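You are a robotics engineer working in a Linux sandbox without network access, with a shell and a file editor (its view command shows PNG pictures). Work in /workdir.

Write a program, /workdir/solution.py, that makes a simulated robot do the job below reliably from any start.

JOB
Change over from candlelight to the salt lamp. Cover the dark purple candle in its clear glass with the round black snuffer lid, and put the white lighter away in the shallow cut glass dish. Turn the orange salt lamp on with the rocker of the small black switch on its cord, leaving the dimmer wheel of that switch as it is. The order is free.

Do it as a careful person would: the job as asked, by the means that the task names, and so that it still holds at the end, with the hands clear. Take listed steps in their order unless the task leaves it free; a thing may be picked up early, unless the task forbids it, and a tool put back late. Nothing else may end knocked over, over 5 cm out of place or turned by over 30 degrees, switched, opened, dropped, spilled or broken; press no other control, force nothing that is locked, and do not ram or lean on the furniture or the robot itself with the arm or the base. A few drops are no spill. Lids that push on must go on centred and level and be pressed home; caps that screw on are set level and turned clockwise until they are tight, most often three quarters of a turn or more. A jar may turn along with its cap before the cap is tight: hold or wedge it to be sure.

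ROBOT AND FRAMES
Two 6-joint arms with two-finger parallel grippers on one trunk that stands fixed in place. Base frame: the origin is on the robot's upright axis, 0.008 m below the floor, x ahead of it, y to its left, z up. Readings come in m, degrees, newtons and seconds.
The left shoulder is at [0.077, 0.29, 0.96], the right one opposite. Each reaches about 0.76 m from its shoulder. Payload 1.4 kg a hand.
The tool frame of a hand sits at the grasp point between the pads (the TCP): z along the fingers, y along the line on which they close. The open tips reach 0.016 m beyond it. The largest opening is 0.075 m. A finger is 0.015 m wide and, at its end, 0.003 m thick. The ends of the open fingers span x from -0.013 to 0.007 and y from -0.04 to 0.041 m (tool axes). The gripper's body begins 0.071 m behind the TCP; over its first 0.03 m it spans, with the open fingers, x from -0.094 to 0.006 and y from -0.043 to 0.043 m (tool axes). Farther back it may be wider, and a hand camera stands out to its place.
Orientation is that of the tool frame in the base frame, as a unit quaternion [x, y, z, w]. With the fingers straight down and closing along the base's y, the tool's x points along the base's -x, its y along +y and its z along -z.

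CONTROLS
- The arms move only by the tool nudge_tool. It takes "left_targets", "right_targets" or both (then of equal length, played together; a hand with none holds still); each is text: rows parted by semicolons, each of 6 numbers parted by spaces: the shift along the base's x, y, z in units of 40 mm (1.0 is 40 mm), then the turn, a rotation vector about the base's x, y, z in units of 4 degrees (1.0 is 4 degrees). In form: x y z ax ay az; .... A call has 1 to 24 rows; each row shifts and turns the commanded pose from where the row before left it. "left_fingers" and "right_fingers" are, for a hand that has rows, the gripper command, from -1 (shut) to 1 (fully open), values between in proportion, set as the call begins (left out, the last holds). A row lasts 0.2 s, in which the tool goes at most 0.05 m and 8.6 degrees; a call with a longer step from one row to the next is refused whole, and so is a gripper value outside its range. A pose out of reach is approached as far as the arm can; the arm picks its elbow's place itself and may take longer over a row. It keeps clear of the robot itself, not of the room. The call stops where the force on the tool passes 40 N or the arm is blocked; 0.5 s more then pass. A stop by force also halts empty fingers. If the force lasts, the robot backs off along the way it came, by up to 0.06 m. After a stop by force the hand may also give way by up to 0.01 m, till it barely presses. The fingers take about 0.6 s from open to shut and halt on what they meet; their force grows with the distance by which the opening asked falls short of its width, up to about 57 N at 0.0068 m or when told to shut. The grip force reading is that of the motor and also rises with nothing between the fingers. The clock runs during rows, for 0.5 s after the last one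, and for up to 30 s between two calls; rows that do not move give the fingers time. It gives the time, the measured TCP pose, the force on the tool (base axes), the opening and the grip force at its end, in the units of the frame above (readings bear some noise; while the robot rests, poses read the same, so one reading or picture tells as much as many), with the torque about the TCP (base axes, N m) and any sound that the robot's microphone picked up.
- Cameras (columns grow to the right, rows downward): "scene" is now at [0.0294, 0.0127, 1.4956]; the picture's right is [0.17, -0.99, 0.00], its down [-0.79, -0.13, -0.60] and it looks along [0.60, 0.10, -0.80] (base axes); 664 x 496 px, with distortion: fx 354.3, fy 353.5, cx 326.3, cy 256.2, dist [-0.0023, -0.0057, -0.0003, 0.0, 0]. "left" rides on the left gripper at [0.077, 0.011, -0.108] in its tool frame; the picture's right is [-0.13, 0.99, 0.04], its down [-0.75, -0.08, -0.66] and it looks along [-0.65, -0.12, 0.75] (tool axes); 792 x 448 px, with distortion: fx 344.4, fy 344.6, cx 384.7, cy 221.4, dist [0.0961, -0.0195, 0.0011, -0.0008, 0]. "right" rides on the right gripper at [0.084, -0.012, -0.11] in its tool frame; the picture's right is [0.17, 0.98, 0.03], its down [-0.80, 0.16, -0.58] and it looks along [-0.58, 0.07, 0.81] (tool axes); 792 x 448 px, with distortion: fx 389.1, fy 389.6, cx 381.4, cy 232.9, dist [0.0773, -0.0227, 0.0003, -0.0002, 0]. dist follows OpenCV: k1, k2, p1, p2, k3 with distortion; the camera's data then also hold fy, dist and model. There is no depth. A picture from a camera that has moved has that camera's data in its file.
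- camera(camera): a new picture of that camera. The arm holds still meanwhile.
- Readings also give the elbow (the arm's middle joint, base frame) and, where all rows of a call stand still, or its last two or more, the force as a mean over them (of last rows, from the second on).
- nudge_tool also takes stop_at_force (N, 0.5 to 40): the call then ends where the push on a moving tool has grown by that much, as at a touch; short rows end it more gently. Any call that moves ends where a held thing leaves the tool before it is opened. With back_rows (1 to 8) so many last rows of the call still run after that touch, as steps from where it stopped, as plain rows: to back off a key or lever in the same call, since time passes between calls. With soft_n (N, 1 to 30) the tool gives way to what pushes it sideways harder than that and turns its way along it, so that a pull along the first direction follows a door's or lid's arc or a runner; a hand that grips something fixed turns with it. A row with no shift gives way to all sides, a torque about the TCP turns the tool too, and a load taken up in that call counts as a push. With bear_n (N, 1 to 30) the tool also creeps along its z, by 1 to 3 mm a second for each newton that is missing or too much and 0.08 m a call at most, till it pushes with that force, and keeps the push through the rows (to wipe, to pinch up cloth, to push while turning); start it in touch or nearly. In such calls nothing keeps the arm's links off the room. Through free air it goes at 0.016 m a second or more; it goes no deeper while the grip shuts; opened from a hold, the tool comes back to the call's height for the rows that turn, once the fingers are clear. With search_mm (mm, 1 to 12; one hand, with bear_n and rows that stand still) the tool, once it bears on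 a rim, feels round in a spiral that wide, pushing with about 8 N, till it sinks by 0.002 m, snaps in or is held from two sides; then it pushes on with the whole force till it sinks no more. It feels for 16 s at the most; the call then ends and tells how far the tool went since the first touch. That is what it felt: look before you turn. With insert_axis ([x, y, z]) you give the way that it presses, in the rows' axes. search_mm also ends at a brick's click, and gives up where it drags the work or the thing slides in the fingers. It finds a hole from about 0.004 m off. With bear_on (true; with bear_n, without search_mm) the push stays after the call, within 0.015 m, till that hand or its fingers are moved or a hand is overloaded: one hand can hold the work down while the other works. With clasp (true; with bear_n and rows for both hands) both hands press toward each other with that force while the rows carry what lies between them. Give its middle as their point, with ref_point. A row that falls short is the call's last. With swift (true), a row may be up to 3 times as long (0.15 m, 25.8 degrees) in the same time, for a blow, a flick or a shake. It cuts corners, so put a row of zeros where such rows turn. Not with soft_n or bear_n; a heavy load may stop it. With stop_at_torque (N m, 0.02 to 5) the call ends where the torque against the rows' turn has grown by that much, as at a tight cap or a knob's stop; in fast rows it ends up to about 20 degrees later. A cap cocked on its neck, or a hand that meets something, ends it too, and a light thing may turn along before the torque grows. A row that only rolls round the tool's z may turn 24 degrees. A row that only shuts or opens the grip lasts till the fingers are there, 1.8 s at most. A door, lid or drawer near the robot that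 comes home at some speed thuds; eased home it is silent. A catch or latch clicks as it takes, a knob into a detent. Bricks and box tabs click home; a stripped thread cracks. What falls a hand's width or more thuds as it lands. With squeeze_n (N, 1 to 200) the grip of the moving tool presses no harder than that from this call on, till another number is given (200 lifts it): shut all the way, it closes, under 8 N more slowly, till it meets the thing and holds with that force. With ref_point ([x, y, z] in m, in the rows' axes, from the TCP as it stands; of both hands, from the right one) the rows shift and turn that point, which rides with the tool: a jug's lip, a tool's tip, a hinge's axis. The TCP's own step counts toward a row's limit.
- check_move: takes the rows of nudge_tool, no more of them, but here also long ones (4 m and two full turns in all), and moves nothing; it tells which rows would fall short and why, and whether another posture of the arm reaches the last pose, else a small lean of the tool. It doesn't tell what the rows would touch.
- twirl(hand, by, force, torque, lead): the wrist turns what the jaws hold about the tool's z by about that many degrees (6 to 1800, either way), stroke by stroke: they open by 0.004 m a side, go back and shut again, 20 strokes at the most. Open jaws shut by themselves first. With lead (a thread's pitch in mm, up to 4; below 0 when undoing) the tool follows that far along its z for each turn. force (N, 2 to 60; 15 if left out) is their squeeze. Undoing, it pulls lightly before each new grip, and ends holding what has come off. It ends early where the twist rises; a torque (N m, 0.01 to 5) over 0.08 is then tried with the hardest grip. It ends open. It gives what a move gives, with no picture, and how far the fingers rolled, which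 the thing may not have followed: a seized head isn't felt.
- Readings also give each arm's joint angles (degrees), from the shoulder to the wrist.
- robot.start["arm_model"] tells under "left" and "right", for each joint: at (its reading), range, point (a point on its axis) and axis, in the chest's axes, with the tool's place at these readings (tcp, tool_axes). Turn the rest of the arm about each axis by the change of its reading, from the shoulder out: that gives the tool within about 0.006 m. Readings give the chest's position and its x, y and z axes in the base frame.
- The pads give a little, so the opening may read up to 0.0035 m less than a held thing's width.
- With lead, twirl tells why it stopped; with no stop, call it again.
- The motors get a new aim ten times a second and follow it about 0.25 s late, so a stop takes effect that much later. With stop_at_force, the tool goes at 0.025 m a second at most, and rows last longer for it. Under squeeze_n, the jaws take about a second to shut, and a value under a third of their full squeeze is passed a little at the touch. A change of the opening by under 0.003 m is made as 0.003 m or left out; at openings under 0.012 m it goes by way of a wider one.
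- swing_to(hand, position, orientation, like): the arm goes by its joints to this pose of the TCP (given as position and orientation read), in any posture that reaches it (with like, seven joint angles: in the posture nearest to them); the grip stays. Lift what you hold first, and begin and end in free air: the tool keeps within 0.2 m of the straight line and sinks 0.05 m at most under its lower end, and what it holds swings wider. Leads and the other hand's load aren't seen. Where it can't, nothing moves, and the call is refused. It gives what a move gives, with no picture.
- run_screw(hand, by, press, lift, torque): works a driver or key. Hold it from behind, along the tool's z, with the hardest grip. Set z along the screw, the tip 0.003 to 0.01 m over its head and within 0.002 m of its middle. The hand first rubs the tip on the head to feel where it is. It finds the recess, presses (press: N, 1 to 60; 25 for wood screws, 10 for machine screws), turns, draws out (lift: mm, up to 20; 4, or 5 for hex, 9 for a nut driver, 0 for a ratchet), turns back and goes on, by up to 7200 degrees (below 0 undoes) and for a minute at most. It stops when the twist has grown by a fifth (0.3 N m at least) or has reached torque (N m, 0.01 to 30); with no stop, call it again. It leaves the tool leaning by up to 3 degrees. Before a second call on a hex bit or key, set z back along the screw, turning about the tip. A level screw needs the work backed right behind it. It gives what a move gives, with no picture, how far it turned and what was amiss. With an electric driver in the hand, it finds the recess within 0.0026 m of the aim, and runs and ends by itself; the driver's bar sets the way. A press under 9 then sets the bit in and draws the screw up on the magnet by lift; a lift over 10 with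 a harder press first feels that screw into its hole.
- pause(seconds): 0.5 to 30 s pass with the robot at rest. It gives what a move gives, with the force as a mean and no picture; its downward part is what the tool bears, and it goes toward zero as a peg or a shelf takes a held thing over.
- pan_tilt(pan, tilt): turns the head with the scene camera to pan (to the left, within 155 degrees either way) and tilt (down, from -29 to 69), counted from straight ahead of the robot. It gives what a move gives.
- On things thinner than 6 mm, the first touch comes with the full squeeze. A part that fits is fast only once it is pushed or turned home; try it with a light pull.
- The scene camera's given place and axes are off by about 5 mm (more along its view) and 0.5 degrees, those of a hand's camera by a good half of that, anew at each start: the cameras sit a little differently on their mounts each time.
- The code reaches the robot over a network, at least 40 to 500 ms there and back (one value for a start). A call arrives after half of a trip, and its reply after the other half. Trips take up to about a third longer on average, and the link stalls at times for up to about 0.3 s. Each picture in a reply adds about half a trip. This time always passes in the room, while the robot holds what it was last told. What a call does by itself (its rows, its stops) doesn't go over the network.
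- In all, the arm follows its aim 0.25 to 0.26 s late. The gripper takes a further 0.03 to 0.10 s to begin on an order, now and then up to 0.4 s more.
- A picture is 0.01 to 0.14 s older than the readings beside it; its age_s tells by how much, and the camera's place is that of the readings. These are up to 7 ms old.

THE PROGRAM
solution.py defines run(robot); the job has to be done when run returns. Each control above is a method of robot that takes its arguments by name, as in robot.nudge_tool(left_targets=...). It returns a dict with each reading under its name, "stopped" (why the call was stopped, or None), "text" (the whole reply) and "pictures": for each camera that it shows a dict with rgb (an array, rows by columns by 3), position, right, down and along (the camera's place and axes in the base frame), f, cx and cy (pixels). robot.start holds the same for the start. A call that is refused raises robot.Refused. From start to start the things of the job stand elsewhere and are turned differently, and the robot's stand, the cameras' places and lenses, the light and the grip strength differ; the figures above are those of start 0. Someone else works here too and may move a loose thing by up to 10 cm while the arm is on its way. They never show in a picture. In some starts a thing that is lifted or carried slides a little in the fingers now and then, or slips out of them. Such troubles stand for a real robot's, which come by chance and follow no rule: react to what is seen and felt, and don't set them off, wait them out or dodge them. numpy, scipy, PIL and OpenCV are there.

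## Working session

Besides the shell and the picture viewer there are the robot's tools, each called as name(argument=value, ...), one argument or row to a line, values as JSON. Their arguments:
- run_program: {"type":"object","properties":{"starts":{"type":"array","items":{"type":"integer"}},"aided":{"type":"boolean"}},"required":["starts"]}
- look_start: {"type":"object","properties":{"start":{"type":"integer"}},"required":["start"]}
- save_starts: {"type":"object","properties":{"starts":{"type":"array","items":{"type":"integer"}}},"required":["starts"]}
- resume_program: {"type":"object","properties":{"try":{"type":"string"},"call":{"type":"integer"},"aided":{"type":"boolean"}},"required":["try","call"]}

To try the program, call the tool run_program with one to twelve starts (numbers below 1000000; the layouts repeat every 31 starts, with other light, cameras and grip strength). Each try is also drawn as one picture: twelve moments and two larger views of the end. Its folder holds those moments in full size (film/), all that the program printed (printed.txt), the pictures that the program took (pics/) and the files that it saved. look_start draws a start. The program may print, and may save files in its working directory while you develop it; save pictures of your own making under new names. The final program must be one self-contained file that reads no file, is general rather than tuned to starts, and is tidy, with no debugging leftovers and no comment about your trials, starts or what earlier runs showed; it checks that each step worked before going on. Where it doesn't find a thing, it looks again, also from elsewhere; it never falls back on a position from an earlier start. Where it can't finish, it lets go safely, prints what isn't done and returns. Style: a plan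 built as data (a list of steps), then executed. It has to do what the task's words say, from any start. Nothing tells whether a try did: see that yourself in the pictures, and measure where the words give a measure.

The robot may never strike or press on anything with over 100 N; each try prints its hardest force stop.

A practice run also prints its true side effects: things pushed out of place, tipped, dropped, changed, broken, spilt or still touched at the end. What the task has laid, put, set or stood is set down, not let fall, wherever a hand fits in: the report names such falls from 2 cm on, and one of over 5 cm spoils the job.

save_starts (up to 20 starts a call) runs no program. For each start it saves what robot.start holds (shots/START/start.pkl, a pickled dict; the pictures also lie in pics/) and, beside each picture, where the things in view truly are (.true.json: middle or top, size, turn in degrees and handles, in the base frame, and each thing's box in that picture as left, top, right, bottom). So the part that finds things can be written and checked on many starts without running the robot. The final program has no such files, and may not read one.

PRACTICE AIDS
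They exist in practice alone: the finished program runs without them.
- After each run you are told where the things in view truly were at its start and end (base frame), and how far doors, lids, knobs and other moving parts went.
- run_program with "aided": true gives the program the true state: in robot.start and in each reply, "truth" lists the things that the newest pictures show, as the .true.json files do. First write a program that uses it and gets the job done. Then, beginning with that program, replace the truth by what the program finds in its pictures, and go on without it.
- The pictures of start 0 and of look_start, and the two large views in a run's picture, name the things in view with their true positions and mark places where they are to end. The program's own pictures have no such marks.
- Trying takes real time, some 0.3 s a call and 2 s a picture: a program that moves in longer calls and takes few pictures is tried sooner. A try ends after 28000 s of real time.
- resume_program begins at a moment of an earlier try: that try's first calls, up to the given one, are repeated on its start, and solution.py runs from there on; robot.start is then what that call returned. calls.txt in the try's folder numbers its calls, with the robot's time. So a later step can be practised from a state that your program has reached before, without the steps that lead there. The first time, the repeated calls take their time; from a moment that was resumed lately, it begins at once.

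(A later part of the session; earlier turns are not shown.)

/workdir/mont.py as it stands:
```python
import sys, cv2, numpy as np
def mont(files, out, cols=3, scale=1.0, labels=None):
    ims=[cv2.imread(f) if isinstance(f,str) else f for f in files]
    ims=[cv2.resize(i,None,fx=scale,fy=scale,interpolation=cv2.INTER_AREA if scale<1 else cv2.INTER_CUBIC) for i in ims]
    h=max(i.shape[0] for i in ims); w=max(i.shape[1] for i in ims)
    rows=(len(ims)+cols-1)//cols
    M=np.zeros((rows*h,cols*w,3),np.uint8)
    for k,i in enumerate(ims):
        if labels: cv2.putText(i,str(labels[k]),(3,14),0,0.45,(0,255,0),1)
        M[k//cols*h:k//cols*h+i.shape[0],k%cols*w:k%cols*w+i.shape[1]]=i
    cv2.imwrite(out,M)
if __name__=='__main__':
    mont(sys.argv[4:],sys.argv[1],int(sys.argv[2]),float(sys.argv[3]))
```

```bash
cd /workdir && cat src/e_motion.py src/f_eyes.py
```

```text
# ---------------------------------------------------------------------------
# Moving an arm. Poses and joint angles are the true ones, not those that are read.
# ---------------------------------------------------------------------------

BACKLASH = 0.15
# Degrees by which each joint's motor, and the link behind it, give way to a newton metre.
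MOTOR_GIVE = np.degrees(1 / np.array([80, 80, 80, 10, 10, 10]))
LINK_GIVE = np.array([0, 0.045, 0.045, 0.2, 0.2, 0.2])


class Setback(Exception):
    """A step could not be carried through this time."""


class Hold(NamedTuple):
    """What a hand holds, with the tool's pose in that thing's frame."""
    name: str
    position: np.ndarray
    axes: np.ndarray


def sag(q):
    """How far the links bend under their weight, as joint angles."""
    slopes = np.radians(np.cumsum(q[..., 1:4], -1) - [90, 104, 90])
    torques = np.cumsum((np.cos(slopes) * [8.1, 4.7, 1.4])[..., ::-1], -1)[..., ::-1]
    return torques @ np.eye(3, 6, 1) * LINK_GIVE


class Link:
    """Calls the robot and keeps its newest readings."""

    def __init__(self, robot):
        self.robot, self.state, self.calls = robot, dict(robot.start), 0

    def call(self, name, **arguments):
        try:
            reply = getattr(self.robot, name)(**arguments)
        except self.robot.Refused as refusal:
            raise Setback(f"{name} was refused: {refusal}") from refusal
        self.state.update(reply)
        self.calls += 1
        return reply


class Arm:
    def __init__(self, link, side, calibration):
        self.link, self.side, self.calibration = link, side, calibration
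        self.camera = HandCamera(link.state, side)
        self.aim, self.lead = self.read_pose(), np.zeros(6)
        self.slack, self.grip, self.hold = 0.0, FULL_OPENING, None
        self.goal = self.pose()

    def read(self, name):
        return np.array(self.link.state[f"{self.side}_{name}"])

    def read_pose(self):
        return self.read("position"), Rotation.from_quat(self.read("orientation")).as_matrix()

    def read_joints(self):
        j, sign = self.read("joint angles"), 1 if self.side == "right" else -1
        return np.array([sign * j[0], j[1], j[3], j[4], sign * (90 - j[5]), sign * j[6]])

    @property
    def offsets(self):
        return self.calibration.fix[self.side][OFFSETS]

    @property
    def shift(self):
        return self.calibration.fix[self.side][SHIFT]

    def give(self, q):
        return sag(q) + np.eye(6)[0] * self.slack

    def joints(self):
        q = self.read_joints()
        return q + self.offsets + self.give(q)

    def pose(self):
        p, R = self.read_pose()
        model_p, model_R = forward(self.side, np.array([self.read_joints(), self.joints()]))
        return p + model_p[1] - model_p[0] + self.shift, model_R[1] @ model_R[0].T @ R

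    def solve(self, p, R):
        return inverse(self.side, p - self.shift, np.broadcast_to(R, p.shape + (3,)))

    def margin(self, q):
        """Degrees left to the nearest end of a joint's range."""
        return np.minimum(q - self.offsets - JOINT_LOW, JOINT_HIGH - q + self.offsets).min(-1)

    def load(self):
        """The corners of the held thing in tool axes."""
        if not self.hold:
            return np.zeros((0, 3))
        return (Thing(self.hold.name).corners() - self.hold.position) @ self.hold.axes

    def carried(self):
        """The held thing where it is now."""
        p, R = self.pose()
        frame = R @ self.hold.axes.T
        foot = p - frame @ self.hold.position
        return Thing(self.hold.name, [*foot[:2], bearing(frame[:, 0])], foot[2], frame[2, 0])

    def hand(self):
        return np.r_[hand_spheres(self.read("opening")), np.pad(self.load(), ((0, 0), (0, 1)))]

    def follow(self, path, pace=0.04, rest=0, lead=0):
        """Goes along a closely spaced joint path, `pace` metres to a row, then rests some rows.

        The motors' aim runs ahead of the path by the arm's lead, which grows by `lead` on the way."""
        leads = self.lead + np.linspace(0, 1, len(path) + 1)[1:, None] * lead
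        p, R = forward(self.side, path + leads - self.offsets - self.give(path))
        p, R = np.r_[[self.aim[0]], p], np.r_[[self.aim[1]], R]
        effort = np.maximum(norm(np.diff(p, axis=0)) / pace,
                            norm(rotvec(R[1:] @ np.swapaxes(R[:-1], 1, 2))) / (150 * pace))
        clock = np.r_[0, np.cumsum(effort + 1e-9)]
        times = np.linspace(0, clock[-1], int(clock[-1]) + 2)
        p = np.transpose([np.interp(times, clock, axis) for axis in p.T])
        R = Slerp(clock, Rotation.from_matrix(R))(times)
        rows = np.c_[np.diff(p, axis=0) / 0.04, (R[1:] * R[:-1].inv()).as_rotvec(degrees=True) / 4]
        end = forward(self.side, path[-1])
        self.aim, self.goal = (p[-1], R[-1].as_matrix()), (end[0] + self.shift, end[1])
        self.lead = leads[-1]
        return self.play(np.r_[rows, np.zeros((rest, 6))])

    def play(self, rows):
        for first in range(0, len(rows), 24):
            yaw = self.read_joints()[0]
            text = "; ".join(" ".join(f"{v:.4f}" for v in row) for row in rows[first:first + 24])
            reply = self.link.call("nudge_tool", **{
                f"{self.side}_targets": text, f"{self.side}_fingers": 2 * self.grip / FULL_OPENING - 1})
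            self.slack = np.clip(self.slack + yaw - self.read_joints()[0], -BACKLASH, BACKLASH)
            if reply["stopped"]:
                self.aim, self.goal, self.lead = self.read_pose(), self.pose(), np.zeros(6)
                raise Setback(f"the {self.side} arm was stopped: {reply['stopped']}")
        return reply

    def way_to(self, point, axes, count):
        """Evenly spaced poses from the goal to a new one."""
        p, R = self.goal
        share = np.linspace(0, 1, count + 1)[1:, None]
        swing = np.zeros(3) if axes is None else rotvec(axes @ R.T)
        return p + share * (point - p), spin(share * swing) @ R

    def line(self, point, axes=None, pace=0.012, lead=0):
        self.follow(self.solve(*self.way_to(point, axes, 8)), pace, lead=lead)

    def creep(self, point, axes=None):
        """Goes straight to a pose in short legs, leading each joint on by what it lags."""
        count = int(norm(point - self.goal[0]) / 0.011) + 1
        for leg, stop in enumerate(zip(*self.way_to(point, axes, count))):
            lead = self.lead + 0.55 * (leg > 0) * (self.solve(*self.goal) - self.solve(*self.pose()))
            self.line(*stop, 0.006, np.clip(lead, -1.5, 1.5) - self.lead)

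    def rise(self, height):
        self.line(self.goal[0] + height * UP, lead=-self.lead)

    def bear(self, force):
        """Adds a push straight down at the fingertips, by winding up the soft joints."""
        p, R = forward(self.side, self.solve(*self.goal) + 0.01 * np.eye(7, 6, -1))
        height = (p + R @ [0.003, 0, TIP])[:, 2]
        torques = force * (height[0] - height[1:]) / np.radians(0.01)
        return self.follow(np.tile(self.solve(*self.goal), (12, 1)), 0.012, 2,
                           torques * (MOTOR_GIVE + LINK_GIVE))

    def fingers(self, opening):
        self.grip = opening
        self.play(np.zeros((1, 6)))
        return self.read("opening")

    def route(self, room, target):
        """The joint path to a posture that best weighs its length against close passes."""
        ends = np.array([self.joints(), target])
        lifts = [[0, -up, fold, up - fold, 0, 0] for up, fold in
                 ((5, 0), (10, 0), (18, 0), (30, 0), (15, 15), (25, 20), (45, 35))]
        folded = np.c_[ends[:, :1], np.tile(FOLDED[1:5], (2, 1)), ends[:, 5:]]
        vias = np.r_[(ends[:, None] + lifts).reshape(-1, 6), folded]
        nodes = np.r_[ends, np.clip(vias, JOINT_LOW + self.offsets, JOINT_HIGH + self.offsets)]
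        a, b = np.triu_indices(len(nodes), 1)
        legs = np.linspace(nodes[a], nodes[b], 25, axis=1)
        gaps = room.clearance(self, legs, self.hand())
        length = np.maximum(norm(np.diff(forward(self.side, legs)[0], axis=1)).sum(1),
                            abs(nodes[a] - nodes[b]).max(1) / 300)
        costs = np.zeros((len(nodes),) * 2)
        costs[a, b] = 0.03 + length * (1 + (np.maximum(0.04 - gaps, 0) / 0.02) ** 4).mean(1)
        costs[a, b] *= gaps.min(1) >= min(0.008, *gaps[0, [0, -1]] - 0.002)
        before, stops = dijkstra(costs, False, 1, True)[1], [0]
        if before[0] < 0:
            raise Setback(f"there is no free way for the {self.side} arm")
        while stops[-1] != 1:
            stops.append(before[stops[-1]])
        return np.concatenate([np.linspace(nodes[i], nodes[j], 40) for i, j in zip(stops, stops[1:])])

    def travel(self, room, target, pace=0.04):
        try:
            self.follow(self.route(room, target)[1:], pace, 1, -self.lead)
        except Setback:
            if self.hold or room.clearance(self, self.joints(), self.hand()) < 0.025:
                raise
            self.follow(self.route(room, target)[1:], pace / 2, 1, -self.lead)

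    def fold(self, room, yaw):
        target = FOLDED + np.eye(6)[0] * yaw + self.offsets
        if abs(target - self.joints()).max() > 6:
            self.travel(room, target)

    def look(self):
        q = self.read_joints()
        picture = self.link.call("camera", camera=self.side)["pictures"][self.side]
        view = View(self.side, picture, q, self.give(q))
        view.free = self.camera.unmasked(self.read("opening"), self.load())
        self.calibration.place(view)
        return view


# ---------------------------------------------------------------------------
# Looking: the survey of the table, and finding a thing again.
# ---------------------------------------------------------------------------

TABLE_GUESS = 0.76
SITES = {"lid": "candle", "lighter": "dish"}
# The lighter is longer than the dish's floor: one end goes down inside, the other lies on the rim.
LEAN, LEAN_HEIGHT, LEAN_OFFSET = 10, 0.018, 0.015
# How a thing can lie on its site, as (height, slope).
SEATS = {"lid": [(GLASS_HEIGHT, 0)],
         "lighter": [(DISH_HEIGHT, 0), (LEAN_HEIGHT, np.radians(LEAN)), (LEAN_HEIGHT, -np.radians(LEAN))]}


def around(point, radius):
    return point + np.r_[np.zeros((2, 3)), radius * heading(np.arange(0, 360, 60))]


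def vantage(arm, q, targets, screens, border):
    """The place of the hand's camera at each posture, and how freely it shows each target."""
    p, R = forward(arm.side, q)
    eye = p + arm.shift + R @ arm.camera.place
    sight = targets - eye[:, None]
    free = np.pad(arm.camera.unmasked(arm.read("opening"), arm.load()).astype(np.uint8), 1)
    inset = np.clip(cv2.distanceTransform(free, cv2.DIST_L2, 3) / border, 0, 1)
    worth = sample(inset, arm.camera.pixels(sight @ R @ arm.camera.axes))
    for screen in screens:
        rays = np.linspace(targets - 0.05 * sight, targets - 0.6 * sight, 8)
        worth *= screen.distance(rays).min(0) > 0.003
    return eye, worth


def lookouts(arm, room, targets, screens, count, distance):
    """Postures from which the hand's camera shows the targets well, each from a new side."""
    yaw = bearing(targets.mean(0) - ARM_BASE[arm.side])
    q = np.random.default_rng(arm.link.calls).uniform([yaw - 30, -25, 30, 0, -35, -100],
                                                      [yaw + 30, 80, 125, 86, 35, 100], (100000, 6))
    p, R = forward(arm.side, q)
    usable = (arm.margin(q) > 0) & ((p + R @ arm.camera.place)[:, 2] > targets[:, 2].mean() + 0.14)
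    if arm.hold:
        usable &= (R[:, 2] @ arm.hold.axes[2] > 0.8) & (room.from_edge(p) > 0.04)
        usable &= p[:, 2] < room.table + 0.17
    q = q[usable][:9000]
    eye, worth = vantage(arm, q, targets, screens, 50)
    sight = targets - eye[:, None]
    worth *= np.minimum(distance / norm(sight), 1) * np.sqrt(np.maximum(-unit(sight)[..., 2], 0))
    best = np.argsort(-worth.sum(1))[:6000]
    best = best[room.clearance(arm, q[best], arm.hand()) > 0.035]
    q, eye, worth = q[best], eye[best], worth[best]
    chosen, shown, novelty = [], np.zeros(len(targets)), np.ones(len(q))
    for _ in range(min(count, len(q))):
        pick = ((worth / (0.5 + shown)).sum(1) * novelty).argmax()
        chosen.append(q[pick])
        shown += worth[pick]
        novelty *= 1 - np.exp(-(norm(eye - eye[pick]) / 0.09) ** 2)
        novelty *= 1 - 0.5 * np.exp(-((q[:, 5] - q[pick, 5]) / 35) ** 2)
    return sorted(chosen, key=lambda posture: posture[5])


def last_lookout(arm, room, thing, screens, posture):
    """A posture close to the given one from which the hand's camera shows most of a thing."""
    changes = np.random.default_rng(0).normal(0, [0, 6, 10, 8, 3, 4], (3000, 6))
    q = posture + changes * np.linspace(0, 1, len(changes))[:, None]
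    worth = vantage(arm, q, thing.corners(0.004), screens, 12)[1].mean(1)
    worth -= 4 * norm(forward(arm.side, q)[0] - forward(arm.side, posture)[0]) + norm(q - posture) / 200
    worth -= 15 * np.maximum(0.03 - room.clearance(arm, q, arm.hand()), 0) + (arm.margin(q) < 0)
    return q[worth.argmax()]


class Scene:
    """The robot's arms and cameras, and what it knows of the table."""

    def __init__(self, robot):
        self.link = Link(robot)
        self.calibration = Calibration(TABLE_GUESS)
        self.arms = [Arm(self.link, side, self.calibration) for side in SIDES]
        self.things, self.unsure, self.room = {}, set(), None
        self.workers, self.active = [], None

    @property
    def table(self):
        return self.calibration.table

    def look_with_head(self, pan=None):
        if pan is not None:
            self.link.call("pan_tilt", pan=float(pan), tilt=50)
        view = View("scene", self.link.call("camera", camera="scene")["pictures"]["scene"])
        self.calibration.place(view)
        for arm in self.arms:
            centres, radii = arm_spheres(arm.side, arm.joints(), arm.hand())
            sizes = 1.2 * (radii + 0.014) * view.focal[0] / norm(centres - view.position)
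            for at, size in zip(view.project(centres + arm.shift).astype(int), sizes):
                cv2.circle(view.free, at.tolist(), int(size), 0, -1)
        return view

    def open_arms(self):
        """Lifts both hands and swings them out of the head camera's view."""
        for arm, yaw in zip(self.arms, (80, -80)):
            q = arm.joints()
            raised, aside = (np.r_[angle, FOLDED[1:]] for angle in (q[0], yaw))
            arm.follow(np.r_[np.linspace(q, raised, 20), np.linspace(raised, aside, 40)])

    def glance(self):
        """Finds the part of the table where lamp, candle and lid stand together."""
        ahead, best = self.link.state["head pan, tilt"][0], (0, {})
        for pan in ahead + np.array([0, 45, -45, 90, -90]):
            view = self.look_with_head(np.clip(pan, -150, 150))
            for score, candle in candidates(KINDS["candle"], [view], 0.5 * heading(pan), 0.5, self.table):
                found = {"candle": candle}
                for name in ("lid", "lamp"):
                    for more, pose in candidates(KINDS[name], [view], candle, 0.35, self.table)[:1]:
                        score, found[name] = score + more, pose
                best = max(best, (score, found), key=lambda entry: entry[0])
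            if best[0] > 2.0:
                break
        if not best[1]:
            raise Setback("the things are nowhere in sight")
        self.room = Room({name: Thing(name, pose, self.table) for name, pose in best[1].items()},
                         self.table)

    def use(self, arm):
        """Folds the other arm out of the way."""
        for other in self.workers:
            if other is not arm:
                away = 35 if other.side == "left" else -35
                other.fold(self.room, bearing(self.room.centre - ARM_BASE[other.side]) + away)
        self.active = arm
        return arm

    def look_around(self, arm, targets, count, distance, screens=()):
        views = []
        for posture in lookouts(self.use(arm), self.room, targets, screens, count, distance):
            arm.travel(self.room, posture)
            views.append(arm.look())
        return views

    def survey(self):
        """Looks the table over from all sides, calibrates the arms on it and finds the things."""
        self.open_arms()
        self.glance()
        centre = self.room.centre
        views = [self.look_with_head(bearing(centre))]
        targets = np.concatenate([around(thing.foot, 0.11) for thing in self.room.things.values()])
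        for arm in self.arms:
            if norm((centre - ARM_BASE[arm.side])[:2]) < 0.75:
                self.workers.append(arm)
                own = self.look_around(arm, targets, 7, 0.3)
                self.calibration.pin_fingers(arm.side, arm.camera, own)
                views += own
        self.calibration.add(views, centre, 0.3, SURVEY_STAGES)
        for name in KINDS:
            near, radius = (self.things["lamp"].foot, 0.18) if name == "switch" else (centre, 0.35)
            self.things[name] = self.find(name, views, near, radius) or self.search(name, near)
        self.room = Room(self.things, self.table, views)

    def screens(self, name):
        """The tall things behind which the named one may be hidden."""
        if name in TALL + ("lid",):
            return []
        return [self.things[tall] for tall in TALL if tall in self.things]

    def unhidden(self, name, views):
        return [view.past([thing.corners(-0.003) for thing in self.screens(name)]) for view in views]

    def is_vacant(self, name, pose):
        """Whether there is table at a place, with no other thing on it."""
        foot = np.r_[pose[:2], self.table]
        return self.room.from_edge(foot) >= 0 and all(
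            thing.distance(foot) > 0.005 for other, thing in self.things.items()
            if other != name and other not in self.unsure and thing.foot[2] < self.table + 0.003)

    def find(self, name, views, near, radius):
        """The thing as the views show it round a place, on the table or on its site; else None."""
        views, kind = self.unhidden(name, views), KINDS[name]
        found = [(score, pose, self.table, kind)
                 for score, pose in candidates(kind, views, near, radius, self.table)
                 if self.is_vacant(name, pose)]
        for height, slope in SEATS.get(name, []):
            site, z, seated = self.things[SITES[name]], self.table + height, kind._replace(slope=slope)
            found += [(*entry, z, seated) for entry in candidates(seated, views, site.foot, 0.03, z)]
        score, pose, z, kind = max(found, key=lambda entry: entry[0], default=(0, None, None, kind))
        if score < kind.least:
            return None
        thing = Thing(name, refine(kind, views, pose, z), z, kind.slope)
        if name == "switch":
            marks = [white_mark(views, thing.point([x, 0, DIAL_TOP])) for x in (DIAL_PLACE, -DIAL_PLACE)]
            thing.yaw += 180 * np.argmax(marks)
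        return thing

    def inspect(self, name, near):
        """The thing as close views from several sides show it round a place; else None."""
        views = self.look_around(self.active, around(near, 0.04), 3, 0.2, self.screens(name))
        return self.find(name, views, near, 0.06) if views else None

    def search(self, name, near):
        """Looks for a thing from new places, over ever more of the table."""
        views = [self.look_with_head()]
        for spread in (0.09, 0.16, 0.24):
            for arm in sorted(self.workers, key=lambda arm: arm is not self.active):
                if arm is self.active or not self.active.hold:
                    views += self.look_around(arm, around(near, spread), 3, 0.3, self.screens(name))
                    guess = self.find(name, views, near, spread + 0.06)
                    if guess and (thing := self.inspect(name, guess.foot)):
                        return thing
        raise Setback(f"the {name} is nowhere in sight")

    def locate(self, name):
        """A thing at its present place; it is looked at afresh if it may have moved."""
        if name in self.unsure:
            near = self.things[name].foot
            self.things[name] = self.inspect(name, near) or self.search(name, near)
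            self.unsure.remove(name)
        return self.things[name]

    def sight_offset(self, name, view):
        """How far a thing seems to lie from its known place, across the line of sight.

        None if the view does not show it there."""
        thing, views = self.things[name], self.unhidden(name, [view])
        kind = KINDS[name]._replace(slope=thing.slope)
        across = np.linalg.svd([thing.foot - view.position])[2][1:]
        offset = np.zeros(3)
        for span, fine in ((0.006, False), (0.003, True), (0.001, True), (0, False)):
            offsets = offset + np.stack(mesh(*[np.linspace(-span, span, 7)] * 2), 1) @ across
            scores = rate(kind, views, thing.pose + offsets * [1, 1, 0], thing.foot[2] + offsets[:, 2], fine)
            offset = offsets[scores.argmax()]
        return offset if scores.max() >= kind.least and norm(offset) < 0.007 else None

    def lamp_glows(self):
        """Lit from within, the salt shows neither shade nor mottling."""
        points = self.things["lamp"].point(np.stack(mesh(
            [-0.02, 0, 0.02], [-0.02, 0, 0.02], np.linspace(0.04, 0.14, 11)), 1))
        view = self.look_with_head()
        if view.sees(points).mean() < 0.9:
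            self.use(None)
            view = self.look_with_head()
        if view.sees(points).mean() < 0.3:
            raise Setback("the lamp is hidden")
        low, high = np.percentile(sample(view.light, view.project(points[view.sees(points)])), [15, 85])
        return high < 1.12 * low
```

```bash
cd /workdir && cat src/g_plans.py src/h_job.py
```

```text
# ---------------------------------------------------------------------------
# Choosing how to take, set down, push and press.
# ---------------------------------------------------------------------------

PAD = np.array([-0.002, 0, 0.009])
HOVER, LEAST_GAP, NEVER = 0.05, 0.006, 1e4
TILTS = np.r_[np.arange(-30, 20, 7), np.arange(24, 43, 4), np.arange(43, 54, 2.5)]
HELD_WIDTH = {"lid": 2 * KNOB_RADIUS, "lighter": LIGHTER_SIZE[1]}
TIP_HEIGHT = {"lid": 0.008, "lighter": 0.0}
RELEASE, RELAY = 0.012, 10


class Move(NamedTuple):
    """A tool pose for one arm, with the cost of all that goes with it."""
    cost: float
    arm: Arm
    position: np.ndarray
    axes: np.ndarray
    opening: float = 0.0
    end: tuple = None


class Grips(NamedTuple):
    """Many tool poses in a thing's own frame."""
    cost: np.ndarray
    position: np.ndarray
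    axes: np.ndarray
    opening: np.ndarray
    askew: np.ndarray
    bank: np.ndarray

    def only(self, chosen):
        return Grips(*(field[chosen] for field in self))

    def placed(self, poses, z):
        """The tool poses, were the thing at each of these poses."""
        frames = turn(2, poses[:, 2])[:, None]
        feet = np.c_[poses[:, :2], np.full(len(poses), z)]
        return feet[:, None] + rotate(frames, self.position), frames @ self.axes


def tool_axes(toward, tilt, bank=0, roll=0):
    """The fingers lean from straight down toward a bearing; unbanked, they close level."""
    return turn(2, toward) @ turn(0, bank) @ turn(1, -tilt) @ np.diag([-1.0, 1, -1]) @ turn(2, roll)


def lowest_tip(R, opening=0.0):
    """The lowest place on the fingertips, counted from the TCP."""
    tips = hand_spheres(opening)[:12, :3] @ np.swapaxes(R, -1, -2)
    share = np.exp(-tips[..., 2:] / 0.0005)
    return (tips * share).sum(-2) / share.sum(-2)


def strain(arm, room, p, R, opening, ignore):
    """How awkward it is to come down on each pose; NEVER where it cannot be done."""
    q = arm.solve(p, R)
    margin = np.minimum(arm.margin(q), arm.margin(arm.solve(p + HOVER * UP, R)) + 6)
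    gap = np.zeros(margin.shape)
    for width in np.unique(opening):
        reached = np.argwhere((margin > 0) & (opening == width))
        for part in np.array_split(reached, len(reached) // 5000 + 1):
            gap[tuple(part.T)] = room.clearance(arm, q[tuple(part.T)], hand_spheres(width), ignore)
    cost = (np.maximum(15 - margin, 0) / 10) ** 2 + (np.maximum(0.03 - gap, 0) / 0.012) ** 2
    return np.where(gap > LEAST_GAP, cost + (q[..., 4] / 60) ** 2 + (q[..., 5] / 200) ** 2, NEVER)


def cheapest(moves):
    return min(moves, key=lambda move: move.cost, default=Move(NEVER, None, None, None))


def plan_setting(arm, room, hold):
    """The best way to set a thing on its site."""
    name, site = hold.name, room.things[SITES[hold.name]]
    if name == "lid":
        yaw, pitch, bank = mesh(np.arange(0, 360, 6), [0, -5, 5], [0])
        feet = site.foot + np.outer(GLASS_HEIGHT + 0.0003 * abs(pitch), UP)
        cost, ignore = 0.8 * abs(pitch), (name,)
    else:
        yaw, end, slant, bank = mesh(site.yaw + np.arange(0, 360, 9), [1, -1], [LEAN, 0], [0, -10, 10])
        feet = site.foot + LEAN_HEIGHT * UP + LEAN_OFFSET * end[:, None] * heading(yaw)
        cost = abs(wrap(yaw - site.yaw - 45, 90)) / 20 + (LEAN - slant) / 10 + abs(bank) / 6
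        pitch, ignore = -end * slant, (name, site.name)
    frames = turn(2, yaw) @ turn(1, pitch) @ turn(0, bank)
    p, R, opening = feet + frames @ hold.position, frames @ hold.axes, HELD_WIDTH[name] + RELEASE
    cost = cost + strain(arm, room, p, R, opening, ignore)
    return Move(cost.min(), arm, p[cost.argmin()], R[cost.argmin()], opening)


def pinches(name, tilt, along, toward, askew=0, bank=0):
    """Tool poses in a thing's frame for a grip that far along it."""
    R = tool_axes(toward + askew, tilt, bank)
    p = np.multiply.outer(along, [1, 0, 0]) - R @ PAD
    p[..., 2] = TIP_HEIGHT[name] - lowest_tip(R, HELD_WIDTH[name])[..., 2]
    return p, R


def grips_for(arm, room, name):
    """All grips on a thing, dearer if they cannot also set it on its site.

    Fingers that come askew turn the lighter straight as they close."""
    reaches = [0] if name == "lid" else [0, -0.011, -0.022, -0.033, 0.011, 0.022]
    tilts, reaches = mesh(TILTS, reaches)
    settings = np.array([plan_setting(arm, room, Hold(name, *pinches(name, tilt, reach, 0))).cost
                         for tilt, reach in zip(tilts, reaches)])
    if name == "lid":
        hold, toward, askew, bank = mesh(np.arange(len(tilts)), np.arange(0, 360, 6), [0], [0])
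    else:
        hold, toward, askew, bank = mesh(np.arange(len(tilts)), [0, 180], np.arange(-45, 46, 9), [0, -12, 12])
    tilt, along = tilts[hold], reaches[hold] * heading(toward)[:, 0]
    cost = (np.minimum(settings[hold], RELAY) + (tilt / 40) ** 2 + (along / 0.017) ** 2
            + (askew / 20) ** 2 + abs(bank) / 5)
    opening = np.minimum(HELD_WIDTH[name] + 0.02 + 0.0007 * abs(askew), FULL_OPENING)
    grips = Grips(cost, *pinches(name, tilt, along, toward, askew, bank), opening, askew, bank)
    return grips.only(along < LIGHTER_NECK)


def grip_costs(arm, room, thing, grips, poses):
    p, R = grips.placed(poses, thing.foot[2])
    ignore = (thing.name, "dish") if thing.name == "lighter" and room.is_raised(thing) else (thing.name,)
    return grips.cost + strain(arm, room, p, R, grips.opening, ignore), p, R


def plan_taking(choices, room, thing):
    moves = []
    for arm, grips in choices.items():
        (cost,), (p,), (R,) = grip_costs(arm, room, thing, grips, thing.pose[None])
        best = cost.argmin()
        moves.append(Move(cost[best], arm, p[best], R[best], grips.opening[best]))
    return cheapest(moves)


def pokes(arm, point, swings, tilts, rolls):
    """Tool axes for touching a point with shut fingers, and their tilts."""
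    swing, tilt, roll = mesh(swings, tilts, rolls)
    return tool_axes(bearing(point - ARM_BASE[arm.side]) + swing, tilt, roll=roll), tilt


def plan_press(arms, room, point):
    moves = []
    for arm in arms:
        R, tilt = pokes(arm, point, np.arange(-60, 61, 10), np.arange(0, 61, 2), np.arange(-110, 111, 10))
        p = point - lowest_tip(R)
        cost = (tilt / 30) ** 2 + strain(arm, room, p - 0.004 * UP, R, 0, ("switch",))
        fingers = p[:, None] + hand_spheres(0)[:, :3] @ np.swapaxes(R, 1, 2)
        from_dial = norm(fingers - room.things["switch"].point([DIAL_PLACE, 0, DIAL_TOP])).min(1)
        cost += (np.maximum(0.03 - from_dial, 0) / 0.008) ** 2
        moves.append(Move(cost.min(), arm, p[cost.argmin()], R[cost.argmin()]))
    return cheapest(moves)


def room_for(room, thing, poses):
    """The gap to other things and to the table's edge, were the thing at each pose."""
    rim = Thing(thing.name).corners()[:16]
    rim = np.unique(np.linspace(rim, np.roll(rim, 1, 0), 2 if thing.name == "lid" else 7).reshape(-1, 3), axis=0)
    points = (poses * [1, 1, 0] + (room.table + 0.004) * UP)[..., None, :] + rim @ turn(2, -poses[..., 2])
    return np.minimum(room.distance(points, (thing.name,)), room.from_edge(points) - 0.004).min(-1)


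def handy_poses(choices, room, thing):
    """The free poses round a thing from which it could be taken, and what that would cost."""
    steps = np.arange(-0.18, 0.181, 0.015)
    yaws = [0] if thing.name == "lid" else np.arange(-90, 90, 18)
    poses = thing.pose + np.stack(mesh(steps, steps, yaws), 1)
    poses = poses[room_for(room, thing, poses) > 0.007]
    lying = Thing(thing.name, thing.pose, room.table)
    cost = np.min([grip_costs(arm, room, lying, grips.only((grips.bank == 0) & (grips.askew % 36 == 0)),
                              poses)[0].min(1) for arm, grips in choices.items()], 0)
    return poses[cost < NEVER], cost[cost < NEVER]


def plan_parking(arm, choices, room):
    """The best way to set the held thing on the table, to be taken afresh from there."""
    thing = arm.carried()
    spots, worth = handy_poses(choices, room, thing)
    if not len(spots):
        return cheapest([])
    worth += np.maximum(0.025 - room_for(room, thing, spots), 0) / 0.004
    spot, yaw = mesh(np.argsort(worth)[:300], np.arange(0, 360, 10 if thing.name == "lid" else 180))
    frames, opening = turn(2, spots[spot, 2] + yaw), HELD_WIDTH[thing.name] + RELEASE
    p, R = spots[spot] * [1, 1, 0] + room.table * UP + frames @ arm.hold.position, frames @ arm.hold.axes
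    cost = worth[spot] + strain(arm, room, p, R, opening, (thing.name,))
    return Move(cost.min(), arm, p[cost.argmin()], R[cost.argmin()], opening)


def pushed(thing, contact, shift):
    """The poses that a thing passes when a finger pushes it at one place."""
    poses, step = [thing.pose], shift / 8
    for _ in range(8):
        lever = turn(2, poses[-1][2]) @ contact
        angle = np.cross(lever, step)[2] / (0.033 ** 2 + lever @ lever)
        poses.append(poses[-1] + step - angle * np.cross(UP, lever) + np.degrees(angle) * UP)
    return np.array(poses)


def pushes(arm, room, thing):
    """Ways to set shut fingers beside a thing and shove it, each with the pose that it ends in."""
    R, tilt = pokes(arm, thing.foot, np.arange(-60, 61, 10), np.r_[10, 22, 32, np.arange(40, 65, 3)],
                    np.arange(-110, 111, 10))
    fingers = hand_spheres(0)[:24, :3]
    fingers = np.linspace(fingers[:-6], fingers[6:], 8).reshape(-1, 3) @ np.swapaxes(R, 1, 2)
    tip = lowest_tip(R)
    low = fingers[..., 2] < tip[:, 2:] + 0.005
    if thing.name == "lid":
        rim = ring(KNOB_RADIUS, 0, 0, 12)
    else:
        end, half, _ = LIGHTER_SIZE / 2
        rim = np.r_[flanks(-end, end, half, 0, 0, 5), end_face(-end, -1, [0], 0, 0), end_face(end, 1, [0], 0, 0)]
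    outward = unit((thing.foot - ARM_BASE[arm.side]) * [1, 1, 0])
    for place in rim:
        contact, inward = np.r_[place[:2], 0], thing.yaw + bearing(-place[2:4])
        front = fingers[np.arange(len(R)), np.where(low, fingers @ heading(inward), -1).argmax(1)]
        p = thing.point(contact) - 0.004 * heading(inward) - np.c_[front[:, :2], tip[:, 2]]
        p[:, 2] += TIP_HEIGHT[thing.name] + 0.003
        first = (tilt / 50) ** 2 + strain(arm, room, p, R, 0, (thing.name,))
        best = np.argsort(first)[:min(60, (first < NEVER).sum())]
        for way, length in zip(*mesh(inward + np.arange(-30, 31, 15), [0.015, 0.03, 0.045, 0.06])):
            shift = length * heading(way)
            poses = pushed(thing, contact, shift)
            gaps = room_for(room, thing, poses)
            if (not len(best) or abs(way - inward - poses[-1, 2] + thing.yaw) > 40
                    or gaps.min() < min(0.007, gaps[0] - 0.002)):
                continue
            # The fingers may swing about the wrist on the way, so that the hand keeps its place.
            swings = spin(np.outer([0, 0.5, 1], np.cross(outward, UP)) * 330 * (shift @ outward))
            axes = swings[:, None] @ R[best]
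            ends = p[best] + tip[best] + shift - lowest_tip(axes)
            last = strain(arm, room, ends, axes, 0, (thing.name,))
            cost = np.maximum(first[best], last + 1)
            swing, k = np.unravel_index(cost.argmin(), cost.shape)
            if cost.min() < NEVER:
                yield Move(3 + 0.4 * cost.min(), arm, p[best[k]], R[best[k]], 0,
                           (ends[swing, k], axes[swing, k], poses[-1]))


def plan_push(choices, room, thing):
    """The shove that best brings a thing toward where it can be taken."""
    goals, worth = handy_poses(choices, room, thing)
    moves = []
    for arm in choices:
        for move in pushes(arm, room, thing):
            miss = goals - move.end[2]
            left = np.hypot(norm(miss[:, :2]), 0.0005 * wrap(miss[:, 2], 180) * (thing.name != "lid"))
            moves.append(move._replace(cost=move.cost + np.min(worth + 200 * left, initial=NEVER)))
    return cheapest(moves)


# ---------------------------------------------------------------------------
# The job.
# ---------------------------------------------------------------------------

AWKWARD = 12
ROCKER_TOP, ROCKER_SPOTS = 0.0165, (-0.022, -0.019, -0.0245)


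def hover_over(scene, move, name):
    """Goes over a pose, with a last look at the named thing on the way.

    Returns the shift by which that look corrects the thing's place."""
    if move.cost >= NEVER:
        raise Setback(f"the {name} is out of reach")
    arm, known = scene.use(move.arm), scene.things[name]
    if not arm.hold and abs(arm.grip - move.opening) > 0.002:
        arm.fingers(move.opening)
    posture = arm.solve(move.position + HOVER * UP, move.axes)
    arm.travel(scene.room, last_lookout(arm, scene.room, known, scene.screens(name), posture))
    shift = scene.sight_offset(name, arm.look())
    if shift is None and name not in FIXED:
        scene.unsure.add(name)
        if norm(scene.locate(name).foot - known.foot) > 0.005:
            raise Setback(f"the {name} is no longer where it was")
    arm.travel(scene.room, posture, 0.02)
    return scene.things[name].foot - known.foot if shift is None else shift


def touch_down(arm, position):
    """Lowers the tool till it rests lightly at a position, anew if it lands beside it."""
    aim = position
    for tries_left in (2, 1, 0):
        arm.creep(aim + 0.005 * UP)
        lead = arm.lead
        arm.line(aim - 0.002 * UP, pace=0.004)
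        if arm.pose()[0][2] > aim[2] + 0.001:
            arm.bear(1.5)
        miss = (arm.pose()[0] - position) * [1, 1, 0]
        if norm(miss) < 0.003 or not tries_left:
            return
        aim = aim - 0.7 * miss
        arm.line(aim + 0.025 * UP, lead=lead - arm.lead)


def push(scene, name, move):
    arm, (position, axes, pose) = move.arm, move.end
    shift = hover_over(scene, move, name)
    scene.unsure.add(name)
    arm.creep(move.position + shift)
    arm.creep(position + shift, axes)
    scene.things[name] = Thing(name, pose, scene.table)
    arm.line(arm.goal[0] + 0.005 * unit(move.position - position))
    arm.rise(HOVER)


def still_holds(arm):
    return abs(arm.read("opening") - HELD_WIDTH[arm.hold.name]) < 0.6 * HELD_WIDTH[arm.hold.name]


def take(scene, name, move):
    arm = move.arm
    position = move.position + hover_over(scene, move, name)
    thing = scene.things[name]
    scene.unsure.add(name)
    touch_down(arm, position + (0.002 * UP if name == "lid" else 0))
    arm.fingers(0)
    p, R = arm.pose()
    yaw = thing.yaw + wrap(bearing(np.cross(R[:, 1], UP)) - thing.yaw, 180)
    pad = (move.position + p - position + R @ PAD - thing.foot) @ turn(2, yaw)
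    axes = turn(2, -yaw) @ R
    arm.hold = Hold(name, pad * [1, 0, 1] - axes @ PAD, axes)
    del scene.things[name]
    if still_holds(arm):
        arm.rise(HOVER)
    if not still_holds(arm):
        raise Setback(f"the fingers do not hold the {name}")


def let_go(scene, arm):
    thing, arm.hold = arm.carried(), None
    scene.things[thing.name] = thing
    arm.fingers(HELD_WIDTH[thing.name] + RELEASE)
    arm.rise(HOVER)


def park(scene, arm):
    """Sets the held thing on a free part of the table."""
    choices = {worker: grips_for(worker, scene.room, arm.hold.name) for worker in scene.workers}
    move = plan_parking(arm, choices, scene.room)
    if move.cost >= NEVER:
        raise Setback(f"there is no room to set the {arm.hold.name} down")
    arm.travel(scene.room, arm.solve(move.position + HOVER * UP, move.axes))
    touch_down(arm, move.position)
    let_go(scene, arm)


def put(scene, name):
    """Brings a thing to its site, or at least to where it is easier to take."""
    thing, room = scene.locate(name), scene.room
    choices = {arm: grips_for(arm, room, name) for arm in scene.workers}
    move = plan_taking(choices, room, thing)
    if move.cost > AWKWARD and not room.is_raised(thing):
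        shove = plan_push(choices, room, thing)
        if shove.cost < min(move.cost - 1, NEVER):
            return push(scene, name, shove)
    take(scene, name, move)
    return deliver(scene, move.arm)


def deliver(scene, arm):
    """Sets the held thing on its site, or on the table if this hold does not allow that."""
    site = scene.locate(SITES[arm.hold.name])
    move = plan_setting(arm, scene.room, arm.hold)
    if move.cost > RELAY + 4:
        return park(scene, arm)
    position = move.position + hover_over(scene, move, site.name)
    if not still_holds(arm):
        raise Setback(f"the {arm.hold.name} has slipped away")
    touch_down(arm, position)
    return let_go(scene, arm)


def put_away(scene, name, attempt):
    if scene.active and scene.active.hold:
        deliver(scene, scene.active)
    else:
        put(scene, name)


def is_put_away(scene, name):
    if name not in scene.things:
        return False
    site, thing = scene.locate(SITES[name]), scene.locate(name)
    off_centre = norm((thing.foot - site.foot)[:2])
    if name == "lid":
        return scene.room.is_raised(thing) and off_centre < 0.006
    return thing.slope != 0 and off_centre < 0.021


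def press_rocker(scene, name, attempt):
    """Bears down on the rocker's outer end, harder and harder, till it clicks over."""
    spot = [ROCKER_SPOTS[attempt % len(ROCKER_SPOTS)], 0, ROCKER_TOP]
    move = plan_press(scene.workers, scene.room, scene.locate(name).point(spot))
    arm, position = move.arm, move.position + hover_over(scene, move, name)
    touch_down(arm, position + 0.001 * UP)
    lead, tip = arm.lead, lowest_tip(move.axes) @ move.axes
    for force in [1.5] * 6 + [3] * 7:
        clicked = arm.bear(force).get("heard")
        p, R = arm.pose()
        drift = p + R @ tip - position - move.axes @ tip
        if clicked or norm(drift[:2]) > 0.006 or drift[2] < -0.009:
            break
    arm.line(arm.goal[0], lead=lead - arm.lead)
    arm.rise(HOVER)


def is_lit(scene, name):
    return scene.lamp_glows()


def recover(scene):
    """After a setback: notes what has left the fingers, and lifts the hand clear."""
    arm = scene.active
    if arm and arm.hold and not still_holds(arm):
        thing, arm.hold = arm.carried(), None
        scene.things[thing.name] = Thing(thing.name, thing.pose, scene.table)
        arm.fingers(min(arm.read("opening") + RELEASE, FULL_OPENING))
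    if arm and scene.room.clearance(arm, arm.joints(), arm.hand()) < 0.02:
        arm.rise(HOVER)


class Step(NamedTuple):
    title: str
    thing: str
    act: Callable
    is_done: Callable
    attempts: int


PLAN = [
    Step("put the lighter in the dish", "lighter", put_away, is_put_away, 12),
    Step("turn the lamp on", "switch", press_rocker, is_lit, 3),
    Step("cover the candle", "lid", put_away, is_put_away, 8),
]


def guarded(action, *arguments):
    """The action's result, or None after a setback."""
    try:
        return action(*arguments)
    except Setback as setback:
        print(f"Setback: {setback}")
        return None


def carry_out(scene, step):
    """Works at a step till it is seen to be done."""
    for attempt in range(step.attempts):
        try:
            if step.is_done(scene, step.thing):
                return True
            step.act(scene, step.thing, attempt)
        except Setback as setback:
            print(f"Setback: {setback}")
            guarded(recover, scene)
    if scene.active and scene.active.hold:
        guarded(park, scene, scene.active)
    return guarded(step.is_done, scene, step.thing)


def work(scene):
    scene.survey()
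    done = [carry_out(scene, step) for step in PLAN]
    guarded(scene.use, None)
    for step, ok in zip(PLAN, done):
        if not ok:
            print(f"Not done: {step.title}")
```

```bash
cd /workdir && cat dev/logger.py dev/run.py dev/lib.py build.sh dev/brief.py
```

```text
import pickle as _pk,time as _tm
class Spy:
    def __init__(s,robot):
        s._r=robot; s.Refused=robot.Refused; s.start=robot.start; s.log=[s._cp('start',{},robot.start)]
    def _cp(s,n,kw,r):
        r=dict(r); r['call']=n; r['args']=kw
        r['pictures']={k:dict(v) for k,v in (r.get('pictures') or {}).items()} if n=='start' else {}
        return r
    def __getattr__(s,n):
        def f(**kw):
            r=getattr(s._r,n)(**kw); s.log.append(s._cp(n,kw,r)); return r
        return f
    def truth(s):
        T={}
        for r in s.log: T.update({t['name']:t for t in r.get('truth') or []})
        return T
VIEWS=[];SPY=[]
_vi=View.__init__
def _vinit(s,camera,picture,*a,**k):
    _vi(s,camera,picture,*a,**k); s.ncall=len(SPY[0].log)-1 if SPY else 0; VIEWS.append(s)
View.__init__=_vinit
def _vd(v):
    d=dict(v.__dict__); d['channels']={}; d['light']=None; d['free']=np.packbits(v.free>.5); d['rgb']=cv2.imencode('.png',v.rgb)[1]; return d
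def dump(sc,**extra):
    cal=sc.calibration
    _pk.dump(dict(log=SPY[0].log,views=[_vd(v) for v in VIEWS],fix=cal.fix,table=cal.table,survey=[VIEWS.index(v) for v in cal.views if v in VIEWS],
       place={a.side:a.camera.place for a in sc.arms},workers=[a.side for a in sc.workers],
       things={n:(t.pose,t.foot[2]) for n,t in (sc.room.things if sc.room else {}).items()},**extra),open('log.pkl','wb'))
NOTES=[]
def note(*a):
    NOTES.append((len(SPY[0].log)-1,len(VIEWS)-1)+a)
def _wrap(owner,name,fmt):
    f=getattr(owner,name) if owner else globals()[name]
    def g(*a,**k):
        t=_tm.process_time(); r=f(*a,**k)
        x=fmt(r,*a,**k)
        if x is not None: note(name,x,round(_tm.process_time()-t,1))
        return r
    if owner: setattr(owner,name,g)
    else: globals()[name]=g
def _mv(m,*a,**k):
    if m.cost>=NEVER: return 'NONE'
    return dict(side=m.arm.side[0],cost=round(float(m.cost),1),tilt=int(np.degrees(np.arccos(-m.axes[2,2]))),q=m.arm.solve(m.position,m.axes).round(),end=None if m.end is None else m.end[2].round(3))
for _n in('plan_taking','plan_push','plan_press','plan_parking'): _wrap(None,_n,_mv)
_wrap(None,'plan_setting',lambda m,arm,room,hold:_mv(m) if hold is arm.hold else None)
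_wrap(Scene,'find',lambda r,s,n,v,*a:(n,None if r is None else np.r_[r.foot.round(4),round(r.yaw,1),round(r.slope,3)],len(v),None if r is None else round(float(rate(KINDS[n]._replace(slope=r.slope),s.unhidden(n,v),r.pose[None],r.foot[2])[0]),2)))
_wrap(Scene,'sight_offset',lambda r,s,n,v:(n,None if r is None else (r*1000).round(1)))
_wrap(Scene,'lamp_glows',lambda r,s:bool(r))
_wrap(Arm,'follow',lambda r,s,*a,**k:(s.side,s.goal[0].round(4),((s.pose()[0]-s.goal[0])*1000).round(1),s.lead.round(1))+((s.carried().point([0,0,.013 if s.hold.name=='lid' else .006]).round(4),) if s.hold else ()))
_wrap(Arm,'fingers',lambda r,s,o:(round(o,3),float(r)) if o==0 and r>.002 else None)
def _sb(s,*a): note('SETBACK',a); Exception.__init__(s,*a)
Setback.__init__=_sb
def run(robot):
    import traceback
    SPY.append(Spy(robot)); sc=Scene(SPY[0])
    try: work(sc)
    except Exception: traceback.print_exc()
    finally: dump(sc,notes=NOTES); print(len(SPY[0].log),'calls',len(VIEWS),'views',round(_tm.process_time()),'cpu s')
import glob,pickle,sys,time,os,warnings
sys.path.insert(0,'/workdir')
from mont import mont
for f in sorted(glob.glob('/workdir/src/*.py')): exec(compile(open(f).read(),f,'exec'))
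np.set_printoptions(precision=4,suppress=True,linewidth=170)
NAMES=dict(lamp='salt lamp',candle='glass candle',lid='candle snuffer lid',dish='cut glass dish',lighter='lighter',switch='cord switch')
def truepose(T,n):
    if n in('switch','lamp'):
        if 'salt lamp switch' not in T: return None
        t=T['salt lamp switch']; a=np.array(t['axis'][:2]); u=np.array([-a[1],a[0]]); o=np.array(t['pivot'][:2])
        return np.r_[o+.016*u,bearing(u)] if n=='switch' else np.r_[o+.103*a+.02*u,0]
    t=T[NAMES[n]]; return np.r_[t['centre'][:2],t['yaw']]
class Fake:
    Refused=RuntimeError
    def __init__(s,start): s.start=start
def truth_at(log,n):
    T={}
    for r in log[:n+1]: T.update({t['name']:t for t in r.get('truth') or []})
    return T
def load(run):
    d=pickle.load(open(run+'/log.pkl','rb')); V=[]
    for e in d['views']:
        v=View.__new__(View); v.__dict__.update(e); v.rgb=cv2.imdecode(v.rgb,1)
        v.free=np.unpackbits(v.free)[:v.shape[0]*v.shape[1]].reshape(v.shape).astype(np.float32)
        v.light=blur(v.rgb@np.float32([0.4,0.45,0.15]),0.6); V.append(v)
    sc=Scene(Fake(d['log'][0])); sc.calibration.fix=d['fix']; sc.calibration.table=d['table']
    for a in sc.arms: a.camera.place=d['place'][a.side]
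    sc.workers=[a for a in sc.arms if a.side in d['workers']]
    sc.calibration.views=[V[i] for i in d['survey']]; sc.V=V; sc.d=d; sc.log=d['log']
    n=sc.calibration.views[-1].ncall if d['survey'] else 0
    for r in sc.log[1:n+1]: sc.link.state.update({k:x for k,x in r.items() if k!='pictures'})
    sc.T=truth_at(sc.log,n)
    return sc
def ortho(v,g,z):
    at=v.project(g.at(z)); return sample(v.rgb,at)[...,::-1].astype(np.float32),sample(v.free,at)>.99
def median_ortho(V,g,z):
    tot=0;n=1e-6
    for v in V:
        o,m=ortho(v,g,z); tot=tot+o*m[...,None]; n=n+m[...,None]
    return (tot/n).astype(np.uint8)
def show_room(room,V,half=.4):
    g=Grid(room.centre,half,.005/4); im=median_ortho(V,g,room.table)
    H=sample(room.heights.astype(np.float32),np.round(room.grid.index(g.xy)))
    col=cv2.applyColorMap((np.minimum(H,.22)/.22*255).astype(np.uint8),cv2.COLORMAP_JET); m=(H>0)&(H<.5); im[m]=col[m]; im[H>.5]//=2
    top=(sample(room.inland,room.grid.index(g.xy))>.001).astype(np.uint8)
    cv2.drawContours(im,cv2.findContours(top,0,1)[0],-1,(255,255,255))
    for t in room.things.values(): cv2.polylines(im,[cv2.convexHull(g.index(t.corners()).astype(np.int32))],True,(0,255,0))
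    return im,g
def crop(v,p,half=.06,size=160):
    at=v.project(np.asarray(p,float)); r=half*v.focal[0]/norm(p-v.position); s=size/2/r
    return cv2.warpAffine(v.rgb[...,::-1].copy(),np.array([[s,0,size/2-s*at[0]],[0,s,size/2-s*at[1]]]),(size,size),flags=cv2.INTER_CUBIC)
def frame_map(sc,things):
    """truth -> my frame"""
    names=('lid','candle','lighter'); A=np.array([truepose(sc.T,n)[:2] for n in names]); B=np.array([things[n][:2] for n in names])
    a,b=A-A.mean(0),B-B.mean(0); ang=np.degrees(np.arctan2((a[:,0]*b[:,1]-a[:,1]*b[:,0]).sum(),(a*b).sum()))
    return lambda p:np.r_[turn(2,ang)[:2,:2]@(np.array(p[:2])-A.mean(0))+B.mean(0),p[2]+ang]
def surveyed(sc):
    V=sc.calibration.views
    return {n:refine(KINDS[n],V,candidates(KINDS[n],V,truepose(sc.T,n),.04,sc.table)[0][1],sc.table) for n in('lid','candle','lighter')}
#!/bin/bash
# usage: build.sh [dev files...]
cd /workdir; cat src/*.py "$@" > solution.py; python3 -m py_compile solution.py && wc -l solution.py
import pickle,sys,glob,numpy as np
def f(x):
    if isinstance(x,np.ndarray): return '['+' '.join('%g'%v for v in x)+']'
    if isinstance(x,(tuple,list)): return ' '.join(f(y) for y in x)
    if isinstance(x,dict): return '%s c%g t%d'%(x['side'],x['cost'],x['tilt'])
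    return str(x)
N=dict(lid='candle snuffer lid',lighter='lighter',candle='glass candle',dish='cut glass dish')
for run in [r for a in sys.argv[1:] for r in sorted(glob.glob('runs/'+a))]:
    d=pickle.load(open(run+'/log.pkl','rb')); L=d['log']; out=[]; TT=[];T={}; off=[]
    for r in L: T={**T,**{t['name']:t for t in r.get('truth') or []}}; TT.append(T)
    def st(i,n):
        if N[n] not in TT[i]: return ''
        a,b=TT[i][N[n]],TT[i][N['candle' if n=='lid' else 'dish']]; e=(np.array(a['centre'])-b['centre'])*1000
        return '{d%.0f z%.0f t%.0f}'%(np.hypot(*e[:2]),e[2],a['tilt'])
    n0=min([n[0] for n in d['notes'] if n[2]=='find'],default=0)
    for n in d['notes']:
        i,v,k,x=n[:4]
        if k=='find':
            e=x[1][:2]-TT[i][N[x[0]]]['centre'][:2] if x[1] is not None and N.get(x[0]) in TT[i] else None
            if i==n0 and x[1] is not None:
                if e is not None: off.append(e)
                continue
            out.append('%d/v%d find %s '%(i,v,x[0])+('None' if x[1] is None else 's%.2f h%.0f'%(x[3],(x[1][2]-d['table'])*1000)+('' if e is None else ' e'+f(((e-np.mean(off,0))*1000).round())+(st(i,x[0]) if x[0] in('lid','lighter') else ''))))
        elif k=='sight_offset': out.append('v%d %s %s'%(v,x[0][:3],'None' if x[1] is None else f(x[1].round())))
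        elif k=='fingers': out.append('grip%.1f'%(x[1]*1000))
        elif k=='follow':
            if abs(x[2]).max()>22: out.append('%d LAG%s'%(i,f(x[2].round())))
        else: out.append('%d %s %s'%(i,k.replace('plan_',''),f(x)[:90]))
    print('==',run[5:],'L%d'%(int(run.split('start')[1])%31),len(L),'calls:',' | '.join(out))
```

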